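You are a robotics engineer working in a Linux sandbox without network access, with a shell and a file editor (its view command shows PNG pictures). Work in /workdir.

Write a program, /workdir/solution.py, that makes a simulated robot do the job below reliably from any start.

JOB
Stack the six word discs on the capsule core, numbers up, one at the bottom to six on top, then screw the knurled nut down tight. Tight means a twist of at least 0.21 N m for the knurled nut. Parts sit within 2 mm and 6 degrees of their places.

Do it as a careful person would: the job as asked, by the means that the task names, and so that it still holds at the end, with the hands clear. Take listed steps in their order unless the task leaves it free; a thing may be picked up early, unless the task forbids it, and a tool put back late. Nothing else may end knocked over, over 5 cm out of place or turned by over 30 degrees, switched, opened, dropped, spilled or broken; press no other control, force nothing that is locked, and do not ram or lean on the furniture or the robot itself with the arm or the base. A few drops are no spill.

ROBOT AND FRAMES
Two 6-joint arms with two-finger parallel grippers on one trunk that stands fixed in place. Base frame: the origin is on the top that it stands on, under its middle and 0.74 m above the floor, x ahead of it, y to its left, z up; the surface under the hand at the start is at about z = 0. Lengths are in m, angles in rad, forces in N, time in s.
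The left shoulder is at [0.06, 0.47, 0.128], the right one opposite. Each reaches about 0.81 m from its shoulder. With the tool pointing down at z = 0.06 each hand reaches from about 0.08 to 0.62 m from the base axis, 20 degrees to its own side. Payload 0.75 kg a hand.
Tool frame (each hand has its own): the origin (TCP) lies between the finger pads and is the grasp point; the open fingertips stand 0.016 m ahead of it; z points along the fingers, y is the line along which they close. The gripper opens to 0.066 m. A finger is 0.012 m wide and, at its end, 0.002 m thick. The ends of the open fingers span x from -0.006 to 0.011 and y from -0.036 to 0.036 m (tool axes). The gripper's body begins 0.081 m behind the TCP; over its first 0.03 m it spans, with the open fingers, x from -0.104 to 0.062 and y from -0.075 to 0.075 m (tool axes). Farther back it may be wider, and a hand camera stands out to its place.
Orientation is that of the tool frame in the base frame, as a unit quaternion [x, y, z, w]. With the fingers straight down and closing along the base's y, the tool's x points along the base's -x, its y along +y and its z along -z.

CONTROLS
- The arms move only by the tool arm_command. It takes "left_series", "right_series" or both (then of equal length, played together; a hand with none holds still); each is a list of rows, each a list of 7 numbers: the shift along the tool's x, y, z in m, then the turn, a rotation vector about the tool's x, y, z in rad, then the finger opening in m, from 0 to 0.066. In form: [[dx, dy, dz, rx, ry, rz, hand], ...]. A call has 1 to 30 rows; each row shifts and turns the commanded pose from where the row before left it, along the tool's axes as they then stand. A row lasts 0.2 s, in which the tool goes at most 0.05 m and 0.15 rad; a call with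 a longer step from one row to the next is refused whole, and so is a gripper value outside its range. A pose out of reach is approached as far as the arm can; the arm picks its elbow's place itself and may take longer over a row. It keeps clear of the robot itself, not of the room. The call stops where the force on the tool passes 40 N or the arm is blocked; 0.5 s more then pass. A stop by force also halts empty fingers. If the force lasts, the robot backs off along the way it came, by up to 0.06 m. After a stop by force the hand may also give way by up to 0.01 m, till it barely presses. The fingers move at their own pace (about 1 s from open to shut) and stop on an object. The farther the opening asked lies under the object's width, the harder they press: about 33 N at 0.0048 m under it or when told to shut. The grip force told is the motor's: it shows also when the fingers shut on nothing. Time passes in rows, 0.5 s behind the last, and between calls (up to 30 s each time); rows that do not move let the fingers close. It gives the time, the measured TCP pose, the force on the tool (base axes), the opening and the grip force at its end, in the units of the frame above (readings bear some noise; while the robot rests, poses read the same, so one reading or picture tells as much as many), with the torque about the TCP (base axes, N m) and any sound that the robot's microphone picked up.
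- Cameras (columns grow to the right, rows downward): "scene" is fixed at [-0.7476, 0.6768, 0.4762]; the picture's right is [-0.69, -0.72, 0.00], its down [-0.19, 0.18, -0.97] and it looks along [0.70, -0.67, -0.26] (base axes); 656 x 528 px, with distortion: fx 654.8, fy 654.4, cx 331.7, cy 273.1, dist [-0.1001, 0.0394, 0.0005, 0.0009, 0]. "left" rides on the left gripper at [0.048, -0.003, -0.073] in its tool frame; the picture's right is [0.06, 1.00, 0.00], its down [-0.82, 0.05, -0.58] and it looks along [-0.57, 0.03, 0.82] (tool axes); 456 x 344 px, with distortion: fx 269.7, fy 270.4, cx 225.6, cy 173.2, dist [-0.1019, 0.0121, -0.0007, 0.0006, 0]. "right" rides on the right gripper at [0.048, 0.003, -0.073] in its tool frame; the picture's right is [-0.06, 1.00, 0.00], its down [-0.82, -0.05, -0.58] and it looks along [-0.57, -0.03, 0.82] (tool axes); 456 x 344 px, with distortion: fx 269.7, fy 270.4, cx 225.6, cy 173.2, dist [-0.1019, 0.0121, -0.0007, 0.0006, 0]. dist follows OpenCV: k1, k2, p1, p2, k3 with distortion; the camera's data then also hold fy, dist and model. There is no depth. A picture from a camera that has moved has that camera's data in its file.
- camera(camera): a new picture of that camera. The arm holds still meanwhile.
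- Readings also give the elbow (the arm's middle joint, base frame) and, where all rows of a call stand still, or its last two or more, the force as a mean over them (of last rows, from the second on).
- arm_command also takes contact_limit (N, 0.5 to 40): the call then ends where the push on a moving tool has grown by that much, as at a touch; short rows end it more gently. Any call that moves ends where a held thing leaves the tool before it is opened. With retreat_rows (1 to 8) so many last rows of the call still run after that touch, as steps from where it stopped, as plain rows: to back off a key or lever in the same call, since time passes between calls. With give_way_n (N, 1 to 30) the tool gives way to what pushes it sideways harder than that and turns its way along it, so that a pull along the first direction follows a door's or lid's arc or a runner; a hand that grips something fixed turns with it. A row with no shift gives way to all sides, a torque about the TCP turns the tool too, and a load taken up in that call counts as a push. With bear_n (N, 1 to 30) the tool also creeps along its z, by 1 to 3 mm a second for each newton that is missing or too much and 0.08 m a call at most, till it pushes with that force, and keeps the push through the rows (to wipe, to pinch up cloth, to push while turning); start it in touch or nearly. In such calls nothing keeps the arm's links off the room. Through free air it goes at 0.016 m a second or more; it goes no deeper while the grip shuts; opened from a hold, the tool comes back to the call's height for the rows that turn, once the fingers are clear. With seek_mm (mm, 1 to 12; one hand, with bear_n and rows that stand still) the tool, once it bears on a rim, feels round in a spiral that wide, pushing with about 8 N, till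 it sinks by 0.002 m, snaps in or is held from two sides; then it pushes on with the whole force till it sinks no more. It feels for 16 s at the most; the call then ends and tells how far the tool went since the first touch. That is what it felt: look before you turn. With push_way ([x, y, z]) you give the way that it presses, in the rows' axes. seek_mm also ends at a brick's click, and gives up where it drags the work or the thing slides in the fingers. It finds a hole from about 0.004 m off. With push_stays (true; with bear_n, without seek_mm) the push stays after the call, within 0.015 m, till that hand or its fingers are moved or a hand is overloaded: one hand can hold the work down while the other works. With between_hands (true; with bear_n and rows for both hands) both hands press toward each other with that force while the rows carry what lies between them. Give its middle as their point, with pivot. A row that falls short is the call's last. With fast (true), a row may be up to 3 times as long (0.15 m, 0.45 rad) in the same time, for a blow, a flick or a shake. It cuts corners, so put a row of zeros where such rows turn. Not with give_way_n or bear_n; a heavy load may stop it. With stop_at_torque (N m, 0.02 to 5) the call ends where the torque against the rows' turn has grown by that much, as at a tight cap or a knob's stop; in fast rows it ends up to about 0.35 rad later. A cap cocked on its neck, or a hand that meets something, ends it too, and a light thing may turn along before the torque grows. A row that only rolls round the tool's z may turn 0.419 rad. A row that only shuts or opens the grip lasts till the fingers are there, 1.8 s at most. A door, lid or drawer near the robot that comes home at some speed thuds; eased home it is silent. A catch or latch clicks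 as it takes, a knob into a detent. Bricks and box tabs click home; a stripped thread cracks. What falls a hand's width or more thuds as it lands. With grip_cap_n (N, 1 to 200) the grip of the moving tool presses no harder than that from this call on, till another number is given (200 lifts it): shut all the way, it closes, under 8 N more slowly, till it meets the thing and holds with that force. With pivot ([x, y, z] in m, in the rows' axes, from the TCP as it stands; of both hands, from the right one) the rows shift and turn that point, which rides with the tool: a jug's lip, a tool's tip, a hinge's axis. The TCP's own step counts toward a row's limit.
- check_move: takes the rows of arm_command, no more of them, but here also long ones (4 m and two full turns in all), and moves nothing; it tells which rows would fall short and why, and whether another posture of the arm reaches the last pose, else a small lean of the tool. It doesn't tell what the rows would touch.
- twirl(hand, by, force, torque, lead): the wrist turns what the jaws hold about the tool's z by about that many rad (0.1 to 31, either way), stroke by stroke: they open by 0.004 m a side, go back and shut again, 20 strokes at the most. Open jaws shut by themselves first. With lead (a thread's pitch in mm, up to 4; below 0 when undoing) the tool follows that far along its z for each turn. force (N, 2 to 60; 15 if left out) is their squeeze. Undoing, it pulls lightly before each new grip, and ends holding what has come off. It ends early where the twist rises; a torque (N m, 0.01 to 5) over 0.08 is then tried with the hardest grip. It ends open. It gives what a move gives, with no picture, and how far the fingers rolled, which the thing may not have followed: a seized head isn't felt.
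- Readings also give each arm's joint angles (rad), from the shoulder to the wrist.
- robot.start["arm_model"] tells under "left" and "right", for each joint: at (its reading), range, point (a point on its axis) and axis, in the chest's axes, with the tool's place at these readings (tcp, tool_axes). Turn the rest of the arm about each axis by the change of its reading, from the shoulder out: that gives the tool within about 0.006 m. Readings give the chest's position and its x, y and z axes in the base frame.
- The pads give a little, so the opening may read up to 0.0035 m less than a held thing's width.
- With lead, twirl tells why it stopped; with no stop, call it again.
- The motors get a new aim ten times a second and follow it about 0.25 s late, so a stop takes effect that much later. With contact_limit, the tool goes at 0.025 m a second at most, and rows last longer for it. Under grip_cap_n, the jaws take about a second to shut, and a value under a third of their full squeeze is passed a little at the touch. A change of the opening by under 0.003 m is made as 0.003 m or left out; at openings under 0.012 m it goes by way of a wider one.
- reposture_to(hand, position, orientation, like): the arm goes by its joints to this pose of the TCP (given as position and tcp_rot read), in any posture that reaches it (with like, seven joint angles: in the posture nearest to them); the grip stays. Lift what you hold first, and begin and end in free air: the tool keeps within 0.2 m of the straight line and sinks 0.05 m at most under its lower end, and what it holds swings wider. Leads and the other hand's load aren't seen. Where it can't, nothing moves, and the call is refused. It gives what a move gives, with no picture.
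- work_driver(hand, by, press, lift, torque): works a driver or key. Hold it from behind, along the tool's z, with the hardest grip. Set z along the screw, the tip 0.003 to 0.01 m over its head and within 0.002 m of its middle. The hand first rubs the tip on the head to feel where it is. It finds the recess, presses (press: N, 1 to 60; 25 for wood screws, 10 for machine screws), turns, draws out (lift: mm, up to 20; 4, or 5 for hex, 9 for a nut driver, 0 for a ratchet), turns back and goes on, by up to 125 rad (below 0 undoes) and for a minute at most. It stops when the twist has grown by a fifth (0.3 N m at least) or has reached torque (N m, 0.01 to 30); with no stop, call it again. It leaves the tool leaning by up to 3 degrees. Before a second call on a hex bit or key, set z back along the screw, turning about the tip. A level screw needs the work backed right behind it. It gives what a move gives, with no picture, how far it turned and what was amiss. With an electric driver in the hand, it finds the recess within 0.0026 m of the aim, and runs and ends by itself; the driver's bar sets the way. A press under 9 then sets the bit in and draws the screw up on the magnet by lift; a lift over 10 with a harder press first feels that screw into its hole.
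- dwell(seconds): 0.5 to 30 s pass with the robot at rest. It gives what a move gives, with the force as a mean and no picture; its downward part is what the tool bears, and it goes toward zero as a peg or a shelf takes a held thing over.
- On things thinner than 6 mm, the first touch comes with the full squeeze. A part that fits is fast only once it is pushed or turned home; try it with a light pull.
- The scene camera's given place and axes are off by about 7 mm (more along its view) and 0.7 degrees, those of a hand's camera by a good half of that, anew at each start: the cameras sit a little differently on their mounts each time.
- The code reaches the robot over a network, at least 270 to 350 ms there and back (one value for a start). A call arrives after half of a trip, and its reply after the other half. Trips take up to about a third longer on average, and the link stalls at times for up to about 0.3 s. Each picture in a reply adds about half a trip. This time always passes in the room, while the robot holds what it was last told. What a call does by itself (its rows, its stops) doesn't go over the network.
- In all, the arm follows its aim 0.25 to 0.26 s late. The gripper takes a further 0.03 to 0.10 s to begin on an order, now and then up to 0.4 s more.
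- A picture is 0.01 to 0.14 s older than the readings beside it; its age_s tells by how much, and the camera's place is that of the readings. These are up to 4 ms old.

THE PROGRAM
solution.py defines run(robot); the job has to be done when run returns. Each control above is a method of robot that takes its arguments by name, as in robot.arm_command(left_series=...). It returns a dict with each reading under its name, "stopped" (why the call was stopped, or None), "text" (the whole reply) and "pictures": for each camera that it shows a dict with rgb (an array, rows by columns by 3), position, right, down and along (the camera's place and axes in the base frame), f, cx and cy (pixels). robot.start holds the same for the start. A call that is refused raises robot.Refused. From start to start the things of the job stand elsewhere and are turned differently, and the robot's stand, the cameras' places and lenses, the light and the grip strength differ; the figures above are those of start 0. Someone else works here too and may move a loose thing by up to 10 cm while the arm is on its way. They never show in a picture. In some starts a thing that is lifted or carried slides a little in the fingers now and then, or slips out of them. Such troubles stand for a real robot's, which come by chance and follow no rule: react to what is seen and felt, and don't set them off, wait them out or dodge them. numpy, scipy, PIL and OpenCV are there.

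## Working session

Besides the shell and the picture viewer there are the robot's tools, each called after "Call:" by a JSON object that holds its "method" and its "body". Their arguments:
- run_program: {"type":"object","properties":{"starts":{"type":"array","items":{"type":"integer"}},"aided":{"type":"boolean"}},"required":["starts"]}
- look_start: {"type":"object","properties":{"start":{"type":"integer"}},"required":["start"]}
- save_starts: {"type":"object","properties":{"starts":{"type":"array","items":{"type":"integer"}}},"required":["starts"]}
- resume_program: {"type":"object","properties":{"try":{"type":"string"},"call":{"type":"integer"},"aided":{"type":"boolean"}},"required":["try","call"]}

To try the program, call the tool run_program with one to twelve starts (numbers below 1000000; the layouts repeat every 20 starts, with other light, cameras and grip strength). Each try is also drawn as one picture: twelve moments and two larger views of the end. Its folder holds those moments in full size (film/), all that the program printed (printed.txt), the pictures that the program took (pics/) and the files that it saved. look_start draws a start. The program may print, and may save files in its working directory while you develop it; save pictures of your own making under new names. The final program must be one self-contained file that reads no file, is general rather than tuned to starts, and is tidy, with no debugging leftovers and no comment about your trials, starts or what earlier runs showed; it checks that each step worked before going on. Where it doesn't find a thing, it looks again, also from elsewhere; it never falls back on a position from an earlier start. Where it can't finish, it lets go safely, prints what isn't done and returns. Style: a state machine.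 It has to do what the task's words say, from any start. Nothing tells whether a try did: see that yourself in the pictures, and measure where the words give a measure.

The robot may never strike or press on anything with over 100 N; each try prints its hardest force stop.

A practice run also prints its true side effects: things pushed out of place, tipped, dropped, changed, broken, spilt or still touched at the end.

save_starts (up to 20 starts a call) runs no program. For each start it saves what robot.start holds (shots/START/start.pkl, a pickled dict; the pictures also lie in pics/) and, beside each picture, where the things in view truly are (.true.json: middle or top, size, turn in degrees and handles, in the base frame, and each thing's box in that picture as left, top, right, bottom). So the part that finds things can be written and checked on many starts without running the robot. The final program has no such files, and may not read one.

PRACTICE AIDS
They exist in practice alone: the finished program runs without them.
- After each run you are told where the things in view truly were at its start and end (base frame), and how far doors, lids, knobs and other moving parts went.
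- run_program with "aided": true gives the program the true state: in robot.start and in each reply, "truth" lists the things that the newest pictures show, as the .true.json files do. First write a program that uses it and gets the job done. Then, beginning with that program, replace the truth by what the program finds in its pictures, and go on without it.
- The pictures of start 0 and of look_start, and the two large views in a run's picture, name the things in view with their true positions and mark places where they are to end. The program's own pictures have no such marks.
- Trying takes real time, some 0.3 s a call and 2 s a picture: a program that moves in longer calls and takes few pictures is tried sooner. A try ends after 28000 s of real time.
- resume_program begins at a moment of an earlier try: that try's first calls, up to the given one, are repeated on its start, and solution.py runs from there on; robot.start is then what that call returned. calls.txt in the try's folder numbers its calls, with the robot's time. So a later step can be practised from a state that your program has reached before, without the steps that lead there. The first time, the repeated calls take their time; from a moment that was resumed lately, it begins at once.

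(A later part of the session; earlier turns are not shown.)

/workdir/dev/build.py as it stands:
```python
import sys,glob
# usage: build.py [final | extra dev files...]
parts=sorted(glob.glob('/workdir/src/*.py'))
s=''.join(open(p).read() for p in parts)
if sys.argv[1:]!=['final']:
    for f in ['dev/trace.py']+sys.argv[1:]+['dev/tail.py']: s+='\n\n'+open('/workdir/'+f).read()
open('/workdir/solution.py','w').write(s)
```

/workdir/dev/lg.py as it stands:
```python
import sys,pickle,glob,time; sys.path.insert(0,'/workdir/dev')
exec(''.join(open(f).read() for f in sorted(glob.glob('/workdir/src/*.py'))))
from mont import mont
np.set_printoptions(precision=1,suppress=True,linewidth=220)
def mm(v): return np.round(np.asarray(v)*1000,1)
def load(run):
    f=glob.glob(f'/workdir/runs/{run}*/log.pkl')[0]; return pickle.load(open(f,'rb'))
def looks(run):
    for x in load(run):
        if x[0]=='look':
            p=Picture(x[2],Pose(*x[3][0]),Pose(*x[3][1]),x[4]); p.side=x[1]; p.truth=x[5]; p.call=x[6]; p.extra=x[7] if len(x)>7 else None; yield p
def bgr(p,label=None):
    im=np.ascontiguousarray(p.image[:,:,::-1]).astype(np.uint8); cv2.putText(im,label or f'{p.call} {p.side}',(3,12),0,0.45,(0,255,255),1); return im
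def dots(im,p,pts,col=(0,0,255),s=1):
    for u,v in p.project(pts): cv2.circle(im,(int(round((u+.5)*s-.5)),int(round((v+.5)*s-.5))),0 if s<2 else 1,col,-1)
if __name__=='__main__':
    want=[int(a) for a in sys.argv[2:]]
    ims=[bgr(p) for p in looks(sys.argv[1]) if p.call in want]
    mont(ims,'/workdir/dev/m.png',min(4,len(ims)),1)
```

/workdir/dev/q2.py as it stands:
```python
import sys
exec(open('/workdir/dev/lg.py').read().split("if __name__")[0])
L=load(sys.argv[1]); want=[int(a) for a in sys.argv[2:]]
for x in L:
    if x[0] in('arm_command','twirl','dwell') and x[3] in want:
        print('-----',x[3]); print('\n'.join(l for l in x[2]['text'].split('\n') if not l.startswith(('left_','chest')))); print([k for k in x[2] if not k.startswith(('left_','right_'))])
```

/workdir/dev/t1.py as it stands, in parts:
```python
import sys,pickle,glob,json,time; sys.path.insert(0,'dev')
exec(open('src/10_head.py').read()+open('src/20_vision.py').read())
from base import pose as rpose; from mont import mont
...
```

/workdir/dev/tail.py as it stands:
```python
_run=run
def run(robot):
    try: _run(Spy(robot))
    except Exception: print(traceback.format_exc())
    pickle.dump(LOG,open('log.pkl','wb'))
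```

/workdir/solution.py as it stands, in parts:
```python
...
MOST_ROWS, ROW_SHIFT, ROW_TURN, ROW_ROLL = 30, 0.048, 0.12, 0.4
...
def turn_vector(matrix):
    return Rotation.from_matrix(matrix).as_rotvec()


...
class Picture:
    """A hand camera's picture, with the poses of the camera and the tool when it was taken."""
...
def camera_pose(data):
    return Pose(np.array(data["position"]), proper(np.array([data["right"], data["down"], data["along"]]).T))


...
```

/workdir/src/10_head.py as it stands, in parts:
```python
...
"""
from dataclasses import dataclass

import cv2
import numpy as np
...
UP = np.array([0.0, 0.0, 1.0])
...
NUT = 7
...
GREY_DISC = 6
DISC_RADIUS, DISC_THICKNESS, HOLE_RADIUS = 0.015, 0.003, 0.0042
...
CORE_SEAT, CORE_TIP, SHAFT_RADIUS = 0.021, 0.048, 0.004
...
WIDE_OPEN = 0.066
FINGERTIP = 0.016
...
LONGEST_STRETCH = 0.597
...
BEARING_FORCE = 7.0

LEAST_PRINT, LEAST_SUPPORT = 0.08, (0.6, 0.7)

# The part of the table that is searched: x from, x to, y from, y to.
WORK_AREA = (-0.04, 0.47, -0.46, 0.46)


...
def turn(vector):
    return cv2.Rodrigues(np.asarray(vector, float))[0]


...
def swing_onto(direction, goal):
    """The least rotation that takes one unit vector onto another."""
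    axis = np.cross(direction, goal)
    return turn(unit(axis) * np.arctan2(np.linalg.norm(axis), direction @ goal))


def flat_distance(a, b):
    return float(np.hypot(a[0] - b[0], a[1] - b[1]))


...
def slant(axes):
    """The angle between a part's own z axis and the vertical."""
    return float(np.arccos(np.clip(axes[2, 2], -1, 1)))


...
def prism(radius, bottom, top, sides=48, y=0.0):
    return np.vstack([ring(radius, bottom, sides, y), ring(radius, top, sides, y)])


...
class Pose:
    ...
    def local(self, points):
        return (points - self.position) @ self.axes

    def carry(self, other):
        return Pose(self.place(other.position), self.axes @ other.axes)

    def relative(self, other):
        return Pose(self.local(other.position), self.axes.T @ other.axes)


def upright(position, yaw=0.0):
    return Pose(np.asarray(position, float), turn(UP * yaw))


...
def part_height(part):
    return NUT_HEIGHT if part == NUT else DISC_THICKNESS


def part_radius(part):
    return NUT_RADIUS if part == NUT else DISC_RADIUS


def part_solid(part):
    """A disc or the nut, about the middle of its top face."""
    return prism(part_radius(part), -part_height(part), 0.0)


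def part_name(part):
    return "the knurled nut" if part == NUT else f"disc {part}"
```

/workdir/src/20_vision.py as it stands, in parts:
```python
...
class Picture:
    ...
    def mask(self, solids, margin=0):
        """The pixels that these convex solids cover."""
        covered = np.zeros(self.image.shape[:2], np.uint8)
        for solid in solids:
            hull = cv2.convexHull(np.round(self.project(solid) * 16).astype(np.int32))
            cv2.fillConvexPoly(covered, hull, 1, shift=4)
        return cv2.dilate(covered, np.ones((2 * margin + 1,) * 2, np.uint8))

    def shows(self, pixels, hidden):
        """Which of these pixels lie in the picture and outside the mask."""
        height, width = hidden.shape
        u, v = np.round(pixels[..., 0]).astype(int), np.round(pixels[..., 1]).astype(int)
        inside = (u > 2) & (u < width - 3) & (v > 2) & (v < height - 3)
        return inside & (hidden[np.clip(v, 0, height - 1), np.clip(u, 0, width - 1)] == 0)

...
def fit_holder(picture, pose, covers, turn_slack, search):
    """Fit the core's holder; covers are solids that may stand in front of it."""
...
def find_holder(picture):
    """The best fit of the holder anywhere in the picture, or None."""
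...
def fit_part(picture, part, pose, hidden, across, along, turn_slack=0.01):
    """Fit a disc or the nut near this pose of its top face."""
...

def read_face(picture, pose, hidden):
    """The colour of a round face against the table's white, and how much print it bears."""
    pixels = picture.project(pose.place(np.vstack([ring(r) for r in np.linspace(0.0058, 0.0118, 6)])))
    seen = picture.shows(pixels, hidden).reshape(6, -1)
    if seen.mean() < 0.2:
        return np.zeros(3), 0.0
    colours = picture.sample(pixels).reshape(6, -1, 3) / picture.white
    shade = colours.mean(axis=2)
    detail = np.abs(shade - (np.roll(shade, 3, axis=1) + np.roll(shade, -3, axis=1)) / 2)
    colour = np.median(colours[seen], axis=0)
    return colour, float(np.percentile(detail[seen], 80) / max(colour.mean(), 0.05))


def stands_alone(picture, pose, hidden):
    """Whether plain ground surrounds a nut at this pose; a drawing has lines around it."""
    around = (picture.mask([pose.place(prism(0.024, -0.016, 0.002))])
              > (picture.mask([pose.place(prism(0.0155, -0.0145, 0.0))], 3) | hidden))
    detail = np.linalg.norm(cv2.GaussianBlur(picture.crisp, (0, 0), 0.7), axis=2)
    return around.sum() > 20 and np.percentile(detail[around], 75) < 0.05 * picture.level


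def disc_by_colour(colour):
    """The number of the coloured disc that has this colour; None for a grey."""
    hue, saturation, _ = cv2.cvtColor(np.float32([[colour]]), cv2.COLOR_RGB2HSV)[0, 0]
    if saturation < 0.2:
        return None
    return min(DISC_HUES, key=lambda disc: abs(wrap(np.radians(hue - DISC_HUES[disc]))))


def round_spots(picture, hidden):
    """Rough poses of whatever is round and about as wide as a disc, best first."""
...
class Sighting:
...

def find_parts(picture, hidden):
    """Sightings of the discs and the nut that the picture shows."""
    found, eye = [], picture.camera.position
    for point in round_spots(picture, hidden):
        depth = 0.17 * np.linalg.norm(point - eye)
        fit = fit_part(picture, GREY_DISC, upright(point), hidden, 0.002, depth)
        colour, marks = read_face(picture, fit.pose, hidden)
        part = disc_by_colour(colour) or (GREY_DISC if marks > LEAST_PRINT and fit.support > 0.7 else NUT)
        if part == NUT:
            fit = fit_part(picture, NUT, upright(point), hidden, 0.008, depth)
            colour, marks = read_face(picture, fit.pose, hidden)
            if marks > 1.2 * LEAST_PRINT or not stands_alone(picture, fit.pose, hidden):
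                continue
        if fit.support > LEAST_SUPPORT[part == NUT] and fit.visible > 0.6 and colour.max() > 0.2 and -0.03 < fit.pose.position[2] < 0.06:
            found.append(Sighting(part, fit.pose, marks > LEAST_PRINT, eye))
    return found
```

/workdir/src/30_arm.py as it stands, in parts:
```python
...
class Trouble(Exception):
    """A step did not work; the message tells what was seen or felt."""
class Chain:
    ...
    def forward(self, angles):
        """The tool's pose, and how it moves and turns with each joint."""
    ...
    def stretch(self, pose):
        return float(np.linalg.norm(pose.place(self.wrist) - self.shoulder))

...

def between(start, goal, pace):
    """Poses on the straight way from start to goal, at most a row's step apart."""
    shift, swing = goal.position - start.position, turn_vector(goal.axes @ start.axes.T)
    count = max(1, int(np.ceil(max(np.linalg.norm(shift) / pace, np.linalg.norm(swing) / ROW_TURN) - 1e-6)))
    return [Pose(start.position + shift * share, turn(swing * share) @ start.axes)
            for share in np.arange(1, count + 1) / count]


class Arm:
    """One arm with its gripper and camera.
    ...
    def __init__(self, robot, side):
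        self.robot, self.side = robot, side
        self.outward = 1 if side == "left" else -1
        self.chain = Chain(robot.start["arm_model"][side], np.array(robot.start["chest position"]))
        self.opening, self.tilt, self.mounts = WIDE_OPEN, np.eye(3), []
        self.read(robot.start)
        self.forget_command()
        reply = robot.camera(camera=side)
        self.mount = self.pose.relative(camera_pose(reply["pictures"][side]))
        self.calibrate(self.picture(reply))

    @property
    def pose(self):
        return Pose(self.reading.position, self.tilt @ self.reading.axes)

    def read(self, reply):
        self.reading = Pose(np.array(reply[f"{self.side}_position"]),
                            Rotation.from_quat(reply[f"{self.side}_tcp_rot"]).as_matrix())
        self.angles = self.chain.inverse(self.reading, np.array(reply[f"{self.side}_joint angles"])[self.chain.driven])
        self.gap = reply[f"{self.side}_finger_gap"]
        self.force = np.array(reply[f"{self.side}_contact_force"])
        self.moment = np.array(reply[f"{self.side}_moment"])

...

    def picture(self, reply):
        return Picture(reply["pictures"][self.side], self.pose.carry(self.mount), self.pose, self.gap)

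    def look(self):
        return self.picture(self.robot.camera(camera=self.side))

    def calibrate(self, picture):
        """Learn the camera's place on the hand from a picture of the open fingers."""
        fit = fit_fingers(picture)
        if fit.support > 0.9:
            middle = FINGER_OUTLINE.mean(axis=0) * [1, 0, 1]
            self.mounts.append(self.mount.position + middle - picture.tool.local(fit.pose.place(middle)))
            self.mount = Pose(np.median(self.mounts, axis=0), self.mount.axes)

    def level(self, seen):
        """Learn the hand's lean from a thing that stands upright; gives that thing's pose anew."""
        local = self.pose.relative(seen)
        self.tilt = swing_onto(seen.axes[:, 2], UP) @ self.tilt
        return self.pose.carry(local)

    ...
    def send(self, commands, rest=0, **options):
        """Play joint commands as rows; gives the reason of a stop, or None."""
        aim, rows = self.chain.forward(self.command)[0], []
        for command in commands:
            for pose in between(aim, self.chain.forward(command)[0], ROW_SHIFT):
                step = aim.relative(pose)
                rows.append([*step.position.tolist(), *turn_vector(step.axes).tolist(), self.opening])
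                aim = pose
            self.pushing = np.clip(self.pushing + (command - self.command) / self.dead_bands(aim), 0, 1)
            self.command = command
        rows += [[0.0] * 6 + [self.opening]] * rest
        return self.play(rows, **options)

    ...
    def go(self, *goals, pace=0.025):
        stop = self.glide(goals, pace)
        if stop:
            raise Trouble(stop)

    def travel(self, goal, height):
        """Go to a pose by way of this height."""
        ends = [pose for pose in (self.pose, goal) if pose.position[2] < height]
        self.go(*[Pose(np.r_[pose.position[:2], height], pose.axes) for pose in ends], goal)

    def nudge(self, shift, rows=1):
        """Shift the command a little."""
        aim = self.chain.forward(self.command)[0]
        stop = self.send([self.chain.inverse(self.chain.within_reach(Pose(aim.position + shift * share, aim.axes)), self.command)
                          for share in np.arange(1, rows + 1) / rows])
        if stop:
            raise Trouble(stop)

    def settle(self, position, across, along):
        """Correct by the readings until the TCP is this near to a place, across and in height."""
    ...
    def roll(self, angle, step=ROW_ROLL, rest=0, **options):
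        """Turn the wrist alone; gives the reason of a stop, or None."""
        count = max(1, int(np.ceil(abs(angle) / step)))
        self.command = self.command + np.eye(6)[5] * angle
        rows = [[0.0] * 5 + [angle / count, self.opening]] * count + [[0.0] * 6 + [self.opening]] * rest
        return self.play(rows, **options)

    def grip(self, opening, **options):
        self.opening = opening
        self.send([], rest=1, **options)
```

View /workdir/dev/m.png

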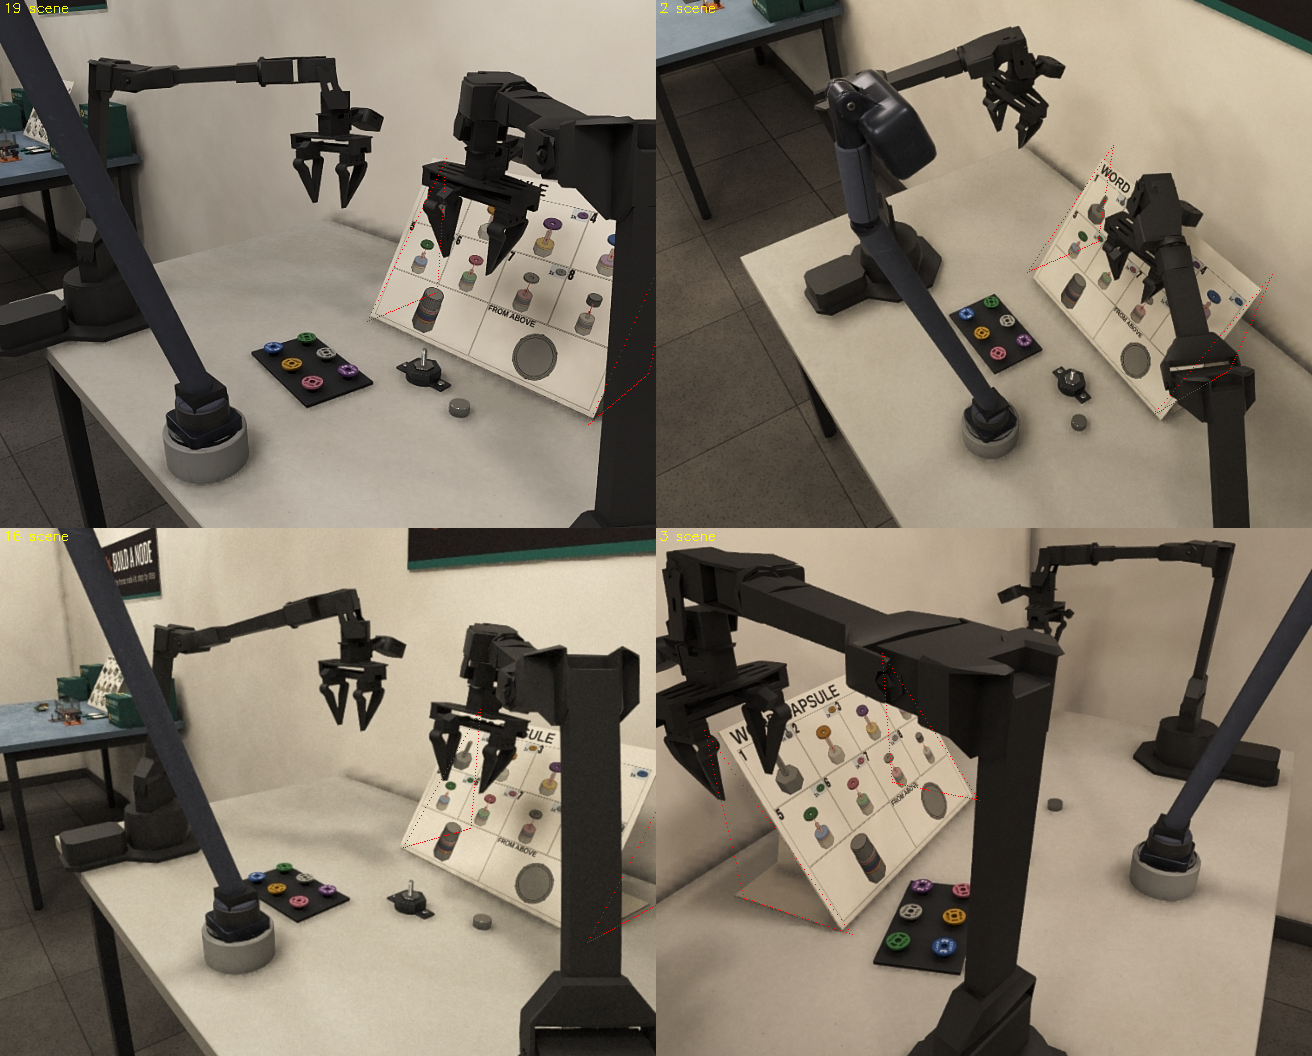

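```bash
cd /workdir && python - <<'E'
import re
p='src/10_head.py'; s=open(p).read()
s=s.replace("from dataclasses import dataclass\n","from dataclasses import dataclass\nfrom enum import Enum, auto\n")
s=s.replace('''LEAST_PRINT, LEAST_SUPPORT = 0.08, (0.6, 0.7)

# The part of the table that is searched: x from, x to, y from, y to.
WORK_AREA = (-0.04, 0.47, -0.46, 0.46)
''','''# Pictures: the least detail of a printed face, the least support for the fit of a disc and of the
# nut, and the part of the table that is searched (x from, x to, y from, y to).
LEAST_PRINT, LEAST_SUPPORT = 0.08, (0.6, 0.7)
WORK_AREA = (-0.04, 0.47, -0.46, 0.46)

# The job: where the left hand waits (the right one opposite), the height of the TCP in transit,
# the span from shoulder to wrist that leaves room for corrections, and the tries for each part.
PARKING = np.array([0.24, 0.38, 0.22])
TRANSIT_HEIGHT = 0.09
EASY_STRETCH, MOST_LEAN = 0.585, 0.5
MOST_TRIES = 8

# Grasps: the opening before one, and the middle of the part's top face in the tool frame.
PICK_OPENING = 0.048
DISC_HOLD, NUT_HOLD = np.array([0.0025, 0.0, 0.0095]), np.array([0.0015, 0.0, 0.005])

# Screwing: the nut's top when just set on and when seated, the TCP's height meanwhile, the wrist's
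# swing to either side, the squeezes (N), and the twists (N m) that tell of seating, that are asked
# for, that the wrist's friction adds to a reading, and that are never passed.
NUT_STARTED, NUT_SEATED, SCREWING_HEIGHT = 0.0606, 0.0536, 0.059
WRIST_SWING, MOST_STROKES = 2.7, 16
LIGHT_SQUEEZE, FULL_SQUEEZE = 15, 200
SEATING_TWIST, TIGHT_TWIST, WRIST_FRICTION, MOST_TWIST = 0.08, 0.21, 0.05, 0.42
''')
open(p,'w').write(s)

p='src/20_vision.py'; s=open(p).read()
old=s[s.index("def find_parts("):]
new='''def identify(picture, point, hidden, across):
    """The disc or nut whose top face lies about this far across the view from a point, or None."""
    eye = picture.camera.position
    depth = 0.17 * np.linalg.norm(point - eye)
    fit = fit_part(picture, GREY_DISC, upright(point), hidden, across, depth)
    colour, marks = read_face(picture, fit.pose, hidden)
    part = disc_by_colour(colour) or (GREY_DISC if marks > LEAST_PRINT and fit.support > 0.7 else NUT)
    if part == NUT:
        fit = fit_part(picture, NUT, upright(point), hidden, max(across, 0.008), depth)
        colour, marks = read_face(picture, fit.pose, hidden)
        if marks > 1.2 * LEAST_PRINT or not stands_alone(picture, fit.pose, hidden):
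            return None
    plausible = fit.visible > 0.6 and colour.max() > 0.2 and -0.03 < fit.pose.position[2] < 0.06
    return Sighting(part, fit.pose, marks > LEAST_PRINT, eye) if plausible and fits_well(part, fit) else None


def find_parts(picture, hidden):
    """Sightings of the discs and the nut that the picture shows."""
    found = [identify(picture, point, hidden, 0.002) for point in round_spots(picture, hidden)]
    return [sighting for sighting in found if sighting]
'''
s=s.replace(old,new)
s=s.replace('''def read_face(''','''def fits_well(part, fit):
    return fit.support > LEAST_SUPPORT[part == NUT]


def fit_held(picture, part, pose):
    """Fit a part in the fingers, where it may have slid, or swung about the line of the pinch."""
    fits = [fit_part(picture, part, pose, picture.fingers, 0.003, 0.003, 0.1)]
    if fits[0].support < 0.8:
        for swing in (0.0, -0.2, 0.2, -0.4, 0.4):
            guess = Pose(pose.position, turn(picture.tool.axes[:, 1] * swing) @ pose.axes)
            fits.append(fit_part(picture, part, guess, picture.fingers, 0.008, 0.01, 0.1))
    return max(fits, key=lambda fit: fit.support)


def read_face(''')
open(p,'w').write(s)
E
cat > src/40_job.py <<'E'


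# ---------------------------------------------------------------- the job

class State(Enum):
    PREPARE = auto()
    FIND_CORE = auto()
    FIND_PART = auto()
    PICK = auto()
    ALIGN = auto()
    THREAD_DISC = auto()
    SEAT_NUT = auto()
    RUN_DOWN = auto()
    TIGHTEN = auto()
    INSPECT = auto()
    SET_DOWN = auto()
    RECOVER = auto()
    FINISH = auto()
    END = auto()


class Job:
    """The state machine. Each state does its step, checks it and gives the next state."""

    def __init__(self, robot):
        self.robot = robot
        self.arms, self.arm, self.lean = [], None, 0.0
        self.holder, self.levelled = None, None   # the holder's pose; the arm that measured it
        self.sightings, self.hints = [], []       # parts seen so far; places worth a look
        self.part, self.tries = 1, 0              # the part that is due; failed tries at it
        self.target, self.held = None, None       # its pose where it lies; in the tool frame
        self.strokes, self.twists = 0, []         # strokes at the nut; twists that it has taken
        self.done = False

    def run(self):
        steps = {State.PREPARE: self.prepare, State.FIND_CORE: self.find_core, State.FIND_PART: self.find_part,
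                 State.PICK: self.pick, State.ALIGN: self.align, State.THREAD_DISC: self.thread_disc,
                 State.SEAT_NUT: self.seat_nut, State.RUN_DOWN: self.run_down, State.TIGHTEN: self.tighten,
                 State.INSPECT: self.inspect, State.SET_DOWN: self.set_down, State.RECOVER: self.recover,
                 State.FINISH: self.finish}
        state = State.PREPARE
        while state is not State.END:
            try:
                state = steps[state]()
            except (Trouble, self.robot.Refused) as trouble:
                print(f"{state.name}, {part_name(self.part)}: {trouble}")
                self.tries += 1
                state = State.RECOVER if self.tries < MOST_TRIES else State.FINISH

    # ------------------------------------------------------------ finding things

    def prepare(self):
        """Draw both hands back from the leaflet and to their sides, where they overlook the table."""
        self.arms = self.arms or [Arm(self.robot, side) for side in ("left", "right")]
        for arm in self.arms:
            self.arm = arm
            x, y, z = arm.pose.position
            arm.go(Pose(np.array([min(x, PARKING[0]), y, max(z, PARKING[2])]), arm.pose.axes))
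            arm.park()
        return State.FIND_CORE

    def find_core(self):
        pictures = [arm.look() for arm in self.arms]
        fits = [find_holder(picture) for picture in pictures]
        for arm, position in self.sweep():
            if any(fits):
                break
            fits = [find_holder(self.look_from(arm, position))]
        if not any(fits):
            raise Trouble("the core's holder is nowhere to be seen")
        self.holder = max(filter(None, fits), key=lambda fit: fit.support * fit.visible).pose
        for picture in pictures:
            self.note(picture)
        return State.FIND_PART

    def find_part(self):
        """Look about until two views agree on where the part lies, then choose the arm for it."""
        sweep, followed = self.sweep(), []
        while (sighting := self.confirmed_sighting()) is None:
            hints = self.hints + [seen.pose.position for seen in reversed(self.sightings) if seen.part == self.part]
            hints = [hint for hint in hints if all(flat_distance(hint, other) > 0.03 for other in followed)]
            if hints and len(followed) < 6:
                followed.append(hints[0])
                views = self.views_of(hints[0])
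            elif sweep:
                views = [sweep.pop(0)]
            else:
                raise Trouble("it is nowhere to be seen")
            for arm, position in views:
                self.note(self.look_from(arm, position))
        self.target, self.hints = sighting.pose, []
        leans = {arm: self.lean_for(arm) for arm in self.arms}
        self.use(min(self.arms, key=lambda arm: leans[arm] - 0.03 * (arm is self.arm)))
        self.lean = leans[self.arm]
        if self.levelled is not self.arm:
            self.note(self.view_core())
        return State.PICK

    def sweep(self):
        """Viewpoints that together cover the table, as pairs of an arm and a position."""
        return [(arm, np.array([0.22, y * arm.outward, 0.2]))
                for arm in sorted(self.arms, key=lambda arm: arm is not self.arm) for y in (0.03, 0.12, 0.21, 0.3, 0.39)]

    def views_of(self, point):
        """Two viewpoints over a place, short of where the leaflet may stand."""
        arm = self.arm if point[1] * self.arm.outward > -0.03 else self.arms[int(point[1] < 0)]
        return [(arm, np.array([np.clip(point[0], 0.16, 0.26), np.clip(point[1], -0.36, 0.36) + aside, 0.17]))
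                for aside in (-0.035, 0.035)]

    def look_from(self, arm, position):
        self.use(arm)
        arm.travel(Pose(position, arm.stance()))
        return arm.look()

    def use(self, arm):
        if arm is not self.arm:
            self.arm.park()
            self.arm = arm

    def behind_core(self, picture):
        """The pixels hidden by the fingers, or by the core and what is on it."""
        return picture.fingers | picture.mask([self.holder.place(prism(0.018, 0.012, CORE_TIP))], 2)

    def note(self, picture):
        found = [seen for seen in find_parts(picture, self.behind_core(picture))
                 if flat_distance(seen.pose.position, self.holder.position) > 0.02]
        self.sightings += found
        return found

    def confirmed_sighting(self):
        """The latest sighting of the part that a view from elsewhere bears out, or None."""
        sightings = [seen for seen in self.sightings if seen.part == self.part]
        for seen in reversed(sightings):
            if any(np.linalg.norm(other.eye - seen.eye) > 0.05
                   and np.linalg.norm(other.pose.position - seen.pose.position) < 0.025 for other in sightings):
                return seen
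        return None

    def forget(self, place):
        self.sightings = [seen for seen in self.sightings
                          if seen.part != self.part or flat_distance(seen.pose.position, place) > 0.04]
        self.hints.append(place)

    def lean_for(self, arm):
        """The least lean of the tool with which this arm reaches both the part and the core."""
        places = (self.target.position + UP * 0.03, self.holder.position * [1, 1, 0] + UP * 0.075)
        for lean in np.arange(0, MOST_LEAN, 0.02):
            if all(arm.chain.stretch(Pose(place, arm.stance(lean))) < EASY_STRETCH for place in places):
                return float(lean)
        return MOST_LEAN

    def view_core(self):
        """Look at the core from above and measure its holder afresh; gives the picture."""
        arm = self.arm
        for aside, height in ((0.03, 0.11), (0.0, 0.14), (0.07, 0.16)):
            arm.travel(Pose(self.holder.position * [1, 1, 0] + [0, aside * arm.outward, height], arm.stance(self.lean)))
            picture = arm.look()
            fit = find_holder(picture)
            if fit:
                self.holder, self.levelled = arm.level(fit.pose), arm
                picture.camera, picture.tool = arm.pose.carry(arm.mount), arm.pose
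                return picture
        raise Trouble("the core's holder does not show from above")

    def track_holder(self, picture, covers, turn_slack, search):
        """Refit the holder, of which the stack and these solids hide some."""
        stack = self.holder.place(prism(DISC_RADIUS, CORE_SEAT, self.stack_top()))
        fit = fit_holder(picture, self.holder, covers + [stack], turn_slack, search)
        if fit.support < 0.6:
            raise Trouble("the core's holder does not show clearly")
        return fit.pose

    def stack_top(self):
        """The height on which the part that is due will rest."""
        return CORE_SEAT + DISC_THICKNESS * (self.part - 1)

    # ------------------------------------------------------------ fetching a part

    def pick(self):
        arm, hold = self.arm, NUT_HOLD if self.part == NUT else DISC_HOLD
        stance, arm.opening = arm.stance(self.lean), PICK_OPENING

        def grasp(height=0.0):
            return Pose(self.target.position + UP * height - stance @ hold, stance)

        arm.travel(grasp(0.07 - self.target.position[2]))
        self.recognise(arm.look())
        arm.go(grasp(0.035), grasp(FINGERTIP - hold[2] + 0.006), pace=0.012)
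        self.track_target(arm.look(), 0.008)
        arm.go(grasp(), pace=0.006)
        arm.settle(grasp().position, 0.0012, 0.0015)
        self.track_target(arm.look(), 0.004)
        arm.settle(grasp().position, 0.0012, 0.0015)
        arm.grip(0.0, grip_cap_n=FULL_SQUEEZE)
        self.forget(self.target.position)
        if not self.gripping():
            raise Trouble(f"the fingers shut to {arm.gap * 1000:.0f} mm")
        self.held = arm.pose.relative(self.target)
        self.track_held(arm.look())
        return State.ALIGN

    def recognise(self, picture):
        """Make sure from close by that the target is the part that is due, with its number up."""
        expected = self.target.position
        self.forget(expected)
        found = self.note(picture) + [identify(picture, expected, self.behind_core(picture), 0.015)]
        for seen in found:
            if seen and seen.part == self.part and flat_distance(seen.pose.position, expected) < 0.035:
                if self.part != NUT and not seen.printed:
                    raise Trouble("it shows no number")
                self.target = seen.pose
                return
        raise Trouble("it does not show where it was seen before")

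    def track_target(self, picture, search):
        fit = fit_part(picture, self.part, self.target, picture.fingers, search, search, 0.05)
        if not fits_well(self.part, fit):
            raise Trouble("it does not show under the fingers")
        self.target = fit.pose

    def track_held(self, picture):
        """Measure how the part lies in the fingers; gives the solid that it fills."""
        fit = fit_held(picture, self.part, self.arm.pose.carry(self.held))
        if not self.gripping() or not fits_well(self.part, fit):
            raise Trouble("it does not show between the fingers")
        self.held = self.arm.pose.relative(fit.pose)
        return fit.pose.place(part_solid(self.part))

    def gripping(self):
        return self.arm.opening == 0 and -0.0045 < self.arm.gap - 2 * part_radius(self.part) < 0.002

    def carrying(self, underside):
        """The tool's pose that holds the part level, with the middle of its underside at this place."""
        stance = self.arm.stance(self.lean)
        axes = swing_onto(stance @ self.held.axes[:, 2], UP) @ stance
        return Pose(underside + UP * part_height(self.part) - axes @ self.held.position, axes)

    def over_tip(self, height, aside=0.0):
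        return self.carrying(self.holder.place(UP * CORE_TIP) + [0, aside * self.arm.outward, height])

    def off_tip(self):
        """The way from the core's tip to the middle of the held part's underside."""
        return self.arm.pose.carry(self.held).place(-UP * part_height(self.part)) - self.holder.place(UP * CORE_TIP)

    def align(self):
        """Bring the part level over the core's tip, measuring both in the same pictures."""
        arm = self.arm
        arm.travel(self.over_tip(0.025, 0.0 if self.part == NUT else 0.03))
        picture = arm.look()
        self.holder = arm.level(self.track_holder(picture, [self.track_held(picture)], (0.03, 0.03, 0.05), 0.01))
        hover = self.over_tip(0.011)
        if slant(-hover.axes) > MOST_LEAN or arm.chain.stretch(hover) > LONGEST_STRETCH:
            return State.SET_DOWN
        arm.go(self.over_tip(0.02), hover, pace=0.008)
        picture = arm.look()
        self.holder = self.track_holder(picture, [self.track_held(picture)], 0.005, 0.003)
        if slant(arm.pose.carry(self.held).axes) > 0.06:
            raise Trouble("it hangs askew in the fingers")
        return State.SEAT_NUT if self.part == NUT else State.THREAD_DISC

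    def lower_over_tip(self, depth):
        """Steer the part down until it is this far past the tip; tells whether it got there untouched."""
        for _ in range(30):
            miss = self.off_tip()
            if miss[2] < -depth:
                return True
            if miss[2] < 0.003 and self.arm.force[2] > BEARING_FORCE - 2:
                return False
            entered = miss[2] < -0.001
            centred = np.hypot(miss[0], miss[1]) < 0.001 + 0.25 * max(miss[2], 0)
            self.arm.nudge(-miss * [1, 1, 0] * (not entered) - UP * 0.002 * (entered or centred))
        raise Trouble("the hand does not come to rest over the core")

    def thread_disc(self):
        """Slide the disc down the core and let go as low as the fingertips allow."""
        arm = self.arm
        if not self.lower_over_tip(0.005):
            arm.feel_for_hole()
            if not self.lower_over_tip(0.005):
                raise Trouble("it catches on the core's tip")
        arm.nudge(UP * min(0.0, self.stack_top() + 0.006 - CORE_TIP - self.off_tip()[2]), 3)
        picture = arm.look()
        self.holder = self.track_holder(picture, [self.track_held(picture)], 0.005, 0.003)
        miss = self.off_tip()
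        if np.hypot(miss[0], miss[1]) > 0.004 or miss[2] > -0.002:
            raise Trouble("it is not on the core")
        self.release()
        return State.INSPECT

    def release(self):
        self.held = None
        self.arm.grip(WIDE_OPEN)

    def set_down(self):
        """Lay the part on a free piece of the table, to take it anew."""
        self.tries += 1
        self.lay_down()
        return State.FIND_PART if self.tries < MOST_TRIES else State.FINISH

    def lay_down(self):
        arm, core = self.arm, self.holder.position
        taken = [core, self.target.position] + [seen.pose.position for seen in self.sightings]
        spots = [np.array([x, y, core[2]]) for x in np.arange(0.14, 0.27, 0.02) for y in np.arange(-0.3, 0.31, 0.02)]
        spots = [spot for spot in spots if arm.chain.stretch(Pose(spot + UP * 0.03, arm.stance(self.lean))) < EASY_STRETCH]
        spot = max(spots, key=lambda spot: min(0.08, *(flat_distance(spot, other) for other in taken))
                   - 0.01 * flat_distance(spot, core))
        arm.travel(self.carrying(spot + UP * 0.02))
        arm.go(self.carrying(spot + UP * 0.004), pace=0.006)
        arm.settle(self.carrying(spot).position, 0.01, 0.001)
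        self.release()
        self.hints = [spot]

    # ------------------------------------------------------------ the nut

    def seat_nut(self):
        """Set the nut on the core's tip and start its thread."""
        arm = self.arm
        self.lower_over_tip(0.003)
        arm.feel_for_hole()
        miss = self.off_tip()
        if np.hypot(miss[0], miss[1]) > 0.004 or not self.gripping():
            raise Trouble("it does not sit on the core's tip")
        self.held, self.strokes = None, 0
        return self.stroke()

    def stroke(self):
        """Turn the nut as far as the wrist goes, pressing on it while the thread starts."""
        self.strokes += 1
        press = {"bear_n": 3} if self.strokes <= 2 else {}
        stop = self.arm.roll(WRIST_SWING - self.arm.angles[5], 0.3, stop_at_torque=SEATING_TWIST,
                             grip_cap_n=LIGHT_SQUEEZE, **press)
        return State.TIGHTEN if stop else State.RUN_DOWN

    def run_down(self):
        if self.strokes >= MOST_STROKES:
            self.strokes = 0
            raise Trouble("it turns on without seating")
        self.regrip_nut(LIGHT_SQUEEZE)
        return self.stroke()

    def tighten(self):
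        """Turn in small steps with the hardest grip, until the fingers begin to slip."""
        arm = self.arm
        self.regrip_nut(FULL_SQUEEZE)
        start, readings, means = arm.pose.position, [], [0.0]
        while len(readings) < 24 and means[-1] < MOST_TWIST and flat_distance(arm.pose.position, start) < 0.0012:
            stop = arm.roll(0.04, rest=2)
            if stop:
                raise Trouble(stop)
            readings.append(arm.moment[2])
            means.append(sum(readings[-3:]) / 3)
            if max(means) > 2 * SEATING_TWIST and np.argmax(means) < len(means) - 4:
                break
        if max(means) < SEATING_TWIST + WRIST_FRICTION:
            return State.RUN_DOWN
        self.twists.append(max(means) - WRIST_FRICTION)
        if len(self.twists) < 2 or (len(self.twists) < 5 and max(self.twists) < TIGHT_TWIST + 0.02):
            return State.TIGHTEN
        self.release()
        return State.INSPECT

    def regrip_nut(self, squeeze):
        """Open, swing the wrist back, centre the fingers on the nut by sight and shut them."""
        arm, place = self.arm, self.arm.pose.position
        arm.grip(WIDE_OPEN)
        arm.settle(place, 0.005, 0.005)
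        stop = arm.roll(-WRIST_SWING - arm.angles[5])
        if stop:
            raise Trouble(stop)
        nut = self.nut_on_core(arm.look())
        if nut is None:
            raise Trouble("it does not show on the core")
        goal = np.r_[(nut.position - arm.pose.axes[:, 0] * 0.001)[:2], self.holder.position[2] + SCREWING_HEIGHT]
        if not (arm.settle(goal, 0.0012, 0.0015) or arm.settle(goal, 0.002, 0.003)):
            raise Trouble("the fingers do not come to rest around it")
        arm.grip(0.0, grip_cap_n=squeeze)
        if not self.gripping():
            raise Trouble(f"the fingers shut to {arm.gap * 1000:.0f} mm")

    def nut_on_core(self, picture):
        """The pose of the nut's top if the picture shows it on the core, else None."""
        top = self.holder.place(UP * (NUT_STARTED + NUT_SEATED) / 2)
        fit = fit_part(picture, NUT, upright(top), picture.fingers, 0.007, 0.008)
        if not fits_well(NUT, fit) or read_face(picture, fit.pose, picture.fingers)[1] > 1.2 * LEAST_PRINT:
            return None
        self.holder = self.track_holder(picture, [fit.pose.place(prism(DISC_RADIUS, -0.02, 0.0))], 0.005, 0.005)
        return fit.pose

    # ------------------------------------------------------------ checks and troubles

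    def inspect(self):
        """See what is on top of the core, and go on from there."""
        picture = self.view_core()
        if self.part == NUT:
            return self.inspect_nut(picture)
        top = self.holder.place(UP * (self.stack_top() + DISC_THICKNESS))
        fit = fit_part(picture, self.part, upright(top), picture.fingers, 0.004, 0.012, 0.05)
        colour, marks = read_face(picture, fit.pose, picture.fingers)
        if fits_well(self.part, fit) and marks > LEAST_PRINT and (disc_by_colour(colour) or GREY_DISC) == self.part:
            if fit.pose.position[2] > top[2] + 0.005:
                raise Trouble("it hangs high on the core")
            self.part, self.tries, self.hints = self.part + 1, 0, []
        else:
            self.note(picture)
        return State.FIND_PART

    def inspect_nut(self, picture):
        nut = self.nut_on_core(picture)
        if nut is None:
            self.twists = []
            self.note(picture)
            return State.FIND_PART
        top = self.holder.local(nut.position)
        if self.twists and np.hypot(top[0], top[1]) < 0.0025 and top[2] < NUT_SEATED + 0.0035:
            self.done = max(self.twists) >= TIGHT_TWIST
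            return State.FINISH
        self.tries += 1
        if self.tries >= MOST_TRIES:
            return State.FINISH
        place = np.r_[nut.position[:2], self.holder.position[2] + SCREWING_HEIGHT]
        self.arm.go(Pose(place + UP * 0.035, self.arm.stance()), Pose(place, self.arm.stance()), pace=0.01)
        return State.RUN_DOWN

    def recover(self):
        """Keep a part that is still in the fingers; otherwise let go and take stock."""
        if self.holder is None:
            return State.PREPARE
        if self.held is not None and self.gripping():
            return State.ALIGN if self.tries % 3 else State.SET_DOWN
        place, lost = self.arm.pose.position, self.held is not None
        self.release()
        self.hints.insert(0, place)
        return State.INSPECT if lost or flat_distance(place, self.holder.position) < 0.06 else State.FIND_PART

    def finish(self):
        """Let go of everything, draw the hand clear and tell what is left undone."""
        try:
            if self.held is not None and self.gripping():
                self.lay_down()
            if self.arm:
                self.release()
                self.arm.park()
        except (Trouble, self.robot.Refused) as trouble:
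            print(f"The hand could not be drawn clear: {trouble}")
        if self.done:
            print(f"Done: six discs are stacked and the nut has taken a twist of about {max(self.twists):.2f} N m.")
        else:
            left = [f"stacking disc {disc}" for disc in range(self.part, NUT)] + ["screwing the knurled nut down tight"]
            print("Not done:", ", ".join(left))
        return State.END


def run(robot):
    Job(robot).run()
E
python - <<'E'
p='/workdir/src/30_arm.py'; s=open(p).read()
s=s.replace('''    def travel(self, goal, height):
        """Go to a pose by way of this height."""
        ends = [pose for pose in (self.pose, goal) if pose.position[2] < height]
        self.go(*[Pose(np.r_[pose.position[:2], height], pose.axes) for pose in ends], goal)
''','''    def travel(self, goal):
        """Go to a pose, by a way that leads over all that lies on the table."""
        low = [pose for pose in (self.pose, goal) if pose.position[2] < TRANSIT_HEIGHT]
        self.go(*[Pose(np.r_[pose.position[:2], TRANSIT_HEIGHT], pose.axes) for pose in low], goal)

    def park(self):
        self.travel(Pose(PARKING * [1, self.outward, 1], self.stance()))
''')
s=s.replace('''    def look(self):
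        return self.picture(self.robot.camera(camera=self.side))
''','''    def look(self):
        return self.picture(self.robot.camera(camera=self.side))
''')
s+='''
    def feel_for_hole(self):
        """Bear on the held part and feel round until it sinks."""
        self.send([], rest=2, bear_n=5, seek_mm=3)
'''
open(p,'w').write(s)
E
python dev/q2.py 017 27 29 117 | cut -c1-900
```

```text
----- 27
time: 283.1
right_position: [0.2874, -0.0495, 0.0647]
right_tcp_rot: [-0.701, 0.713, -0.006, -0.007]
right_contact_force: [-2.9, 0.7, 9.2]
right_mean force: [-1.07, -0.66, 6.77]
right_moment: [-0.19, 0.21, -0.04]
right_finger_gap: 0.0267
right_grasp_force: 26.9
right_joint angles: [1.079, 0.506, 0.0, 1.395, -0.007, 1.257, -0.473]
right_elbow: [0.153, -0.296, 0.3621]
right joints allow a turn about the tool's z of: [3.491, -2.443]
the right tool went since the first touch: [0.0005, 0.0005, -0.0013]
['stopped', 'text', 'time', "right joints allow a turn about the tool's z of", 'the right tool went since the first touch', 'chest position', 'chest axes', 'truth', 'pictures']
----- 29
time: 285.7
right_position: [0.2895, -0.0499, 0.0647]
right_tcp_rot: [-0.343, 0.939, -0.006, -0.002]
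right_contact_force: [-2.1, 2.6, 10.7]
right_moment: [-0.26, 0.17, 0.04]
right_finger_gap: 0.0267
right_grasp_force: 16.0
right_joint angles: [1.073, 0.506, 0.0, 1.396, -0.007, 1.253, 0.375]
right_elbow: [0.1541, -0.2961, 0.3619]
right joints allow a turn about the tool's z of: [2.618, -3.316]
['stopped', 'text', 'time', "right joints allow a turn about the tool's z of", 'chest position', 'chest axes', 'truth', 'pictures']
----- 117
time: 464.8
right_position: [0.2866, -0.0512, 0.0608]
right_tcp_rot: [0.868, -0.497, 0.006, 0.01]
right_contact_force: [-1.2, -1.2, -0.5]
right_moment: [0.08, -0.04, -0.06]
right_finger_gap: 0.0274
right_grasp_force: 13.2
right_joint angles: [1.08, 0.506, 0.0, 1.408, -0.014, 1.248, -1.018]
right_elbow: [0.153, -0.296, 0.3609]
right joints allow a turn about the tool's z of: [4.014, -1.92]
stopped in row 7 (right hand): the torque grew by the amount asked; the commanded pose is now the measured one
['stopped', 'text', 'time', "right joints allow a turn about the tool's z of", 'chest position', 'chest axes', 'stopped in row 7 (right hand)', 'truth', 'pictures']
```

```bash
cd /workdir && python - <<'E'
p='/workdir/src/30_arm.py'; s=open(p).read()
s=s.replace('''        reply = robot.camera(camera=side)
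        self.mount = self.pose.relative(camera_pose(reply["pictures"][side]))
        self.calibrate(self.picture(reply))
''','''        self.mount = self.pose.relative(camera_pose(robot.camera(camera=side)["pictures"][side]))
''')
s=s.replace('''    def picture(self, reply):
        return Picture(reply["pictures"][self.side], self.pose.carry(self.mount), self.pose, self.gap)

    def look(self):
        return self.picture(self.robot.camera(camera=self.side))
''','''    def look(self):
        data = self.robot.camera(camera=self.side)["pictures"][self.side]
        if self.opening == WIDE_OPEN and len(self.mounts) < 3:
            self.calibrate(Picture(data, self.pose.carry(self.mount), self.pose, self.gap))
        return Picture(data, self.pose.carry(self.mount), self.pose, self.gap)
''')
s=s.replace('''        low = [pose for pose in (self.pose, goal) if pose.position[2] < TRANSIT_HEIGHT]
        self.go(*[Pose(np.r_[pose.position[:2], TRANSIT_HEIGHT], pose.axes) for pose in low], goal)
''','''        first, last = (Pose(np.r_[pose.position[:2], max(pose.position[2], TRANSIT_HEIGHT)], pose.axes)
                       for pose in (self.pose, goal))
        unwound = Pose(first.position, first.axes @ turn(UP * (np.clip(self.angles[5], -1.5, 1.5) - self.angles[5])))
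        self.go(first, unwound, last, goal)
''')
s=s.replace('''    count = max(1, int(np.ceil(max(np.linalg.norm(shift) / pace, np.linalg.norm(swing) / ROW_TURN) - 1e-6)))
    return [Pose(start.position + shift * share, turn(swing * share) @ start.axes)
            for share in np.arange(1, count + 1) / count]
''','''    count = int(np.ceil(max(np.linalg.norm(shift) / pace, np.linalg.norm(swing) / ROW_TURN, least) - 1e-6))
    return [Pose(start.position + shift * share, turn(swing * share) @ start.axes)
            for share in np.linspace(0, 1, count + 1)[1:]]
''').replace("def between(start, goal, pace):","def between(start, goal, pace, least=0):")
s=s.replace("between(aim, self.chain.forward(command)[0], ROW_SHIFT)","between(aim, self.chain.forward(command)[0], ROW_SHIFT, 1)")
open(p,'w').write(s)
E
cat > dev/trace.py <<'E'
import pickle, traceback, time as _time
np.set_printoptions(precision=1, suppress=True, linewidth=220)
LOG=[]; CALLS=[0]; TRUTH={}; VERBOSE=[True]; LAST={}
def mm(v): return np.round(np.asarray(v)*1000,1)
def deg(R): return np.round(np.degrees(turn_vector(R)),1)
class Spy:
    def __init__(s,robot): s._r=robot; s.start=robot.start; s.Refused=robot.Refused; LOG.append(('start',robot.start)); TRUTH['now']=robot.start.get('truth')
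    def __getattr__(s,name):
        f=getattr(s._r,name)
        def call(**k):
            r=f(**k); CALLS[0]+=1; LAST['time']=r.get('time',LAST.get('time'))
            if name=='camera': TRUTH['now']=r.get('truth'); LAST['pic']=r['pictures']
            else: LOG.append((name,k,r,CALLS[0]))
            if r.get('stopped') or name not in('camera','arm_command') or any(w in r['text'] for w in('sound','heard','reach')):
                print('   !![%d] %s:'%(CALLS[0],name),r.get('stopped'),{a:b for a,b in r.items() if not a.startswith(('left_','right_','chest','stopped')) and a not in('text','pictures','truth') and 'joints allow' not in a})
            return r
        return call

_look=Arm.look
def look(self):
    p=_look(self); p.call=CALLS[0]
    LOG.append(('look',self.side,LAST['pic'][self.side],[(q.position,q.axes) for q in(p.camera,p.tool)],p.gap,TRUTH['now'],CALLS[0]))
    return p
Arm.look=look
_glide=Arm.glide
def glide(self,goals,pace,**o):
    s=_glide(self,goals,pace,**o); g=goals[-1]
    if VERBOSE[0]: print('   [%d] %s -> %s err %s %s F %s gap %.1f'%(CALLS[0],self.side[0],mm(g.position),mm(self.pose.position-g.position),deg(self.pose.axes@g.axes.T),self.force,self.gap*1000))
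    return s
Arm.glide=glide
def show(tag,f,frame=None):
    p=f.pose if frame is None else frame.relative(f.pose)
    print('   [%d] %s s%.2f v%.2f %s axis %s'%(CALLS[0],tag,f.support,f.visible,mm(p.position),np.round(np.degrees(p.axes[:2,2]),1)))
def pp(p): return '%s ax %s'%(mm(p.position),np.round(np.degrees(p.axes[:2,2]),1))
def truth():
    return ' | '.join('%s %s y%.0f t%s'%(t['name'].split()[1][:4],(np.array(t['centre'])*1000).round().astype(int),t['yaw'],t['tilt']) for t in TRUTH['now'] or [] if t['name'] in('knurled nut','capsule core') or (t['name']=='word disc' and t['centre'][2]>0.0365))
def hook(cls,name,before=None,after=None):
    f=getattr(cls,name)
    def g(self,*a,**k):
        if before: before(self,*a)
        r=f(self,*a,**k)
        if after: after(self,r,*a)
        return r
    setattr(cls,name,g)
def spyfn(name):
    f=globals()[name]
    def g(*a,**k):
        r=f(*a,**k); LAST[name]=r; LAST[name+' args']=a; return r
    globals()[name]=g
for _n in('fit_part','fit_held','fit_holder','find_holder','read_face','fit_fingers'): spyfn(_n)
def say(s): print('   [%d] %s'%(CALLS[0],s))
def sv(f): return 's%.2f v%.2f'%(f.support,f.visible)
for _s in State:
    if hasattr(Job,_s.name.lower()):
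        hook(Job,_s.name.lower(),before=lambda j,_n=_s.name: (print('== %s part %d [%d] t %s cpu %.0f'%(_n,j.part,CALLS[0],LAST.get('time'),_time.process_time())),LOG.append(('state',_n,j.part,CALLS[0],j.holder and (j.holder.position,j.holder.axes)))))
hook(Arm,'calibrate',after=lambda a,r,p: say('%s mount %s n%d'%(a.side,mm(a.mount.position),len(a.mounts))))
hook(Arm,'settle',after=lambda a,r,p,*_: say('settle %s miss %s F %s'%(r,mm(a.pose.position-p),a.force)))
hook(Arm,'grip',after=lambda a,r,o: say('grip %.0f gap %.1f force %s at %s'%(o*1000,a.gap*1000,[x for x in LOG if x[0]=='arm_command'][-1][2][a.side+'_grasp_force'],mm(a.pose.position))))
hook(Arm,'roll',after=lambda a,r,*_: say('roll q7 %.3f lead %.3f at %s F %s M %s'%(a.angles[5],a.command[5]-a.angles[5],mm(a.pose.position),a.force,np.round(a.moment*100))))
hook(Arm,'feel_for_hole',after=lambda a,r: say('seek %s F %s'%([v for k,v in LOG[-1][2].items() if 'first touch' in k],a.force)))
hook(Job,'note',after=lambda j,r,p: say('note '+' '.join('%d%s%s'%(s.part,'' if s.printed or s.part==NUT else '?',mm(s.pose.position).round().astype(int)) for s in r)))
hook(Job,'pick',before=lambda j: say('arm %s lean %.2f target %s'%(j.arm.side,j.lean,mm(j.target.position))))
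hook(Job,'view_core',after=lambda j,r: say('holder %s %s tilt %s'%(sv(LAST['find_holder']),pp(LAST['find_holder'].pose),deg(j.arm.tilt))))
hook(Job,'recognise',after=lambda j,r,p: say('recognised '+pp(j.target)))
hook(Job,'track_target',after=lambda j,r,*a: say('target %s %s tool %s'%(sv(LAST['fit_part']),pp(j.target),pp(j.arm.pose.relative(j.target)))))
hook(Job,'track_held',after=lambda j,r,*a: say('held %s %s'%(sv(LAST['fit_held']),pp(j.held))))
hook(Job,'track_holder',after=lambda j,r,*a: say('holder %s %s'%(sv(LAST['fit_holder']),pp(r))))
hook(Job,'off_tip',after=lambda j,r: say('    e %s F %s'%(mm(r),j.arm.force)))
hook(Job,'nut_on_core',after=lambda j,r,p: say('nut %s marks %.3f in holder %s  %s'%(sv(LAST['fit_part']),LAST['read_face'][1],r and mm(r.position-j.holder.position),truth())))
hook(Job,'inspect',after=lambda j,r: say('inspected %s top %s %s'%(sv(LAST['fit_part']),mm(LAST['fit_part'].pose.position-j.holder.position),LAST['read_face'][1])))
hook(Job,'tighten',after=lambda j,r: say('twists %s'%np.round(np.array(j.twists)*100)))
E
python dev/build.py && python -c "
import solution"
```

```text
(no output)
```

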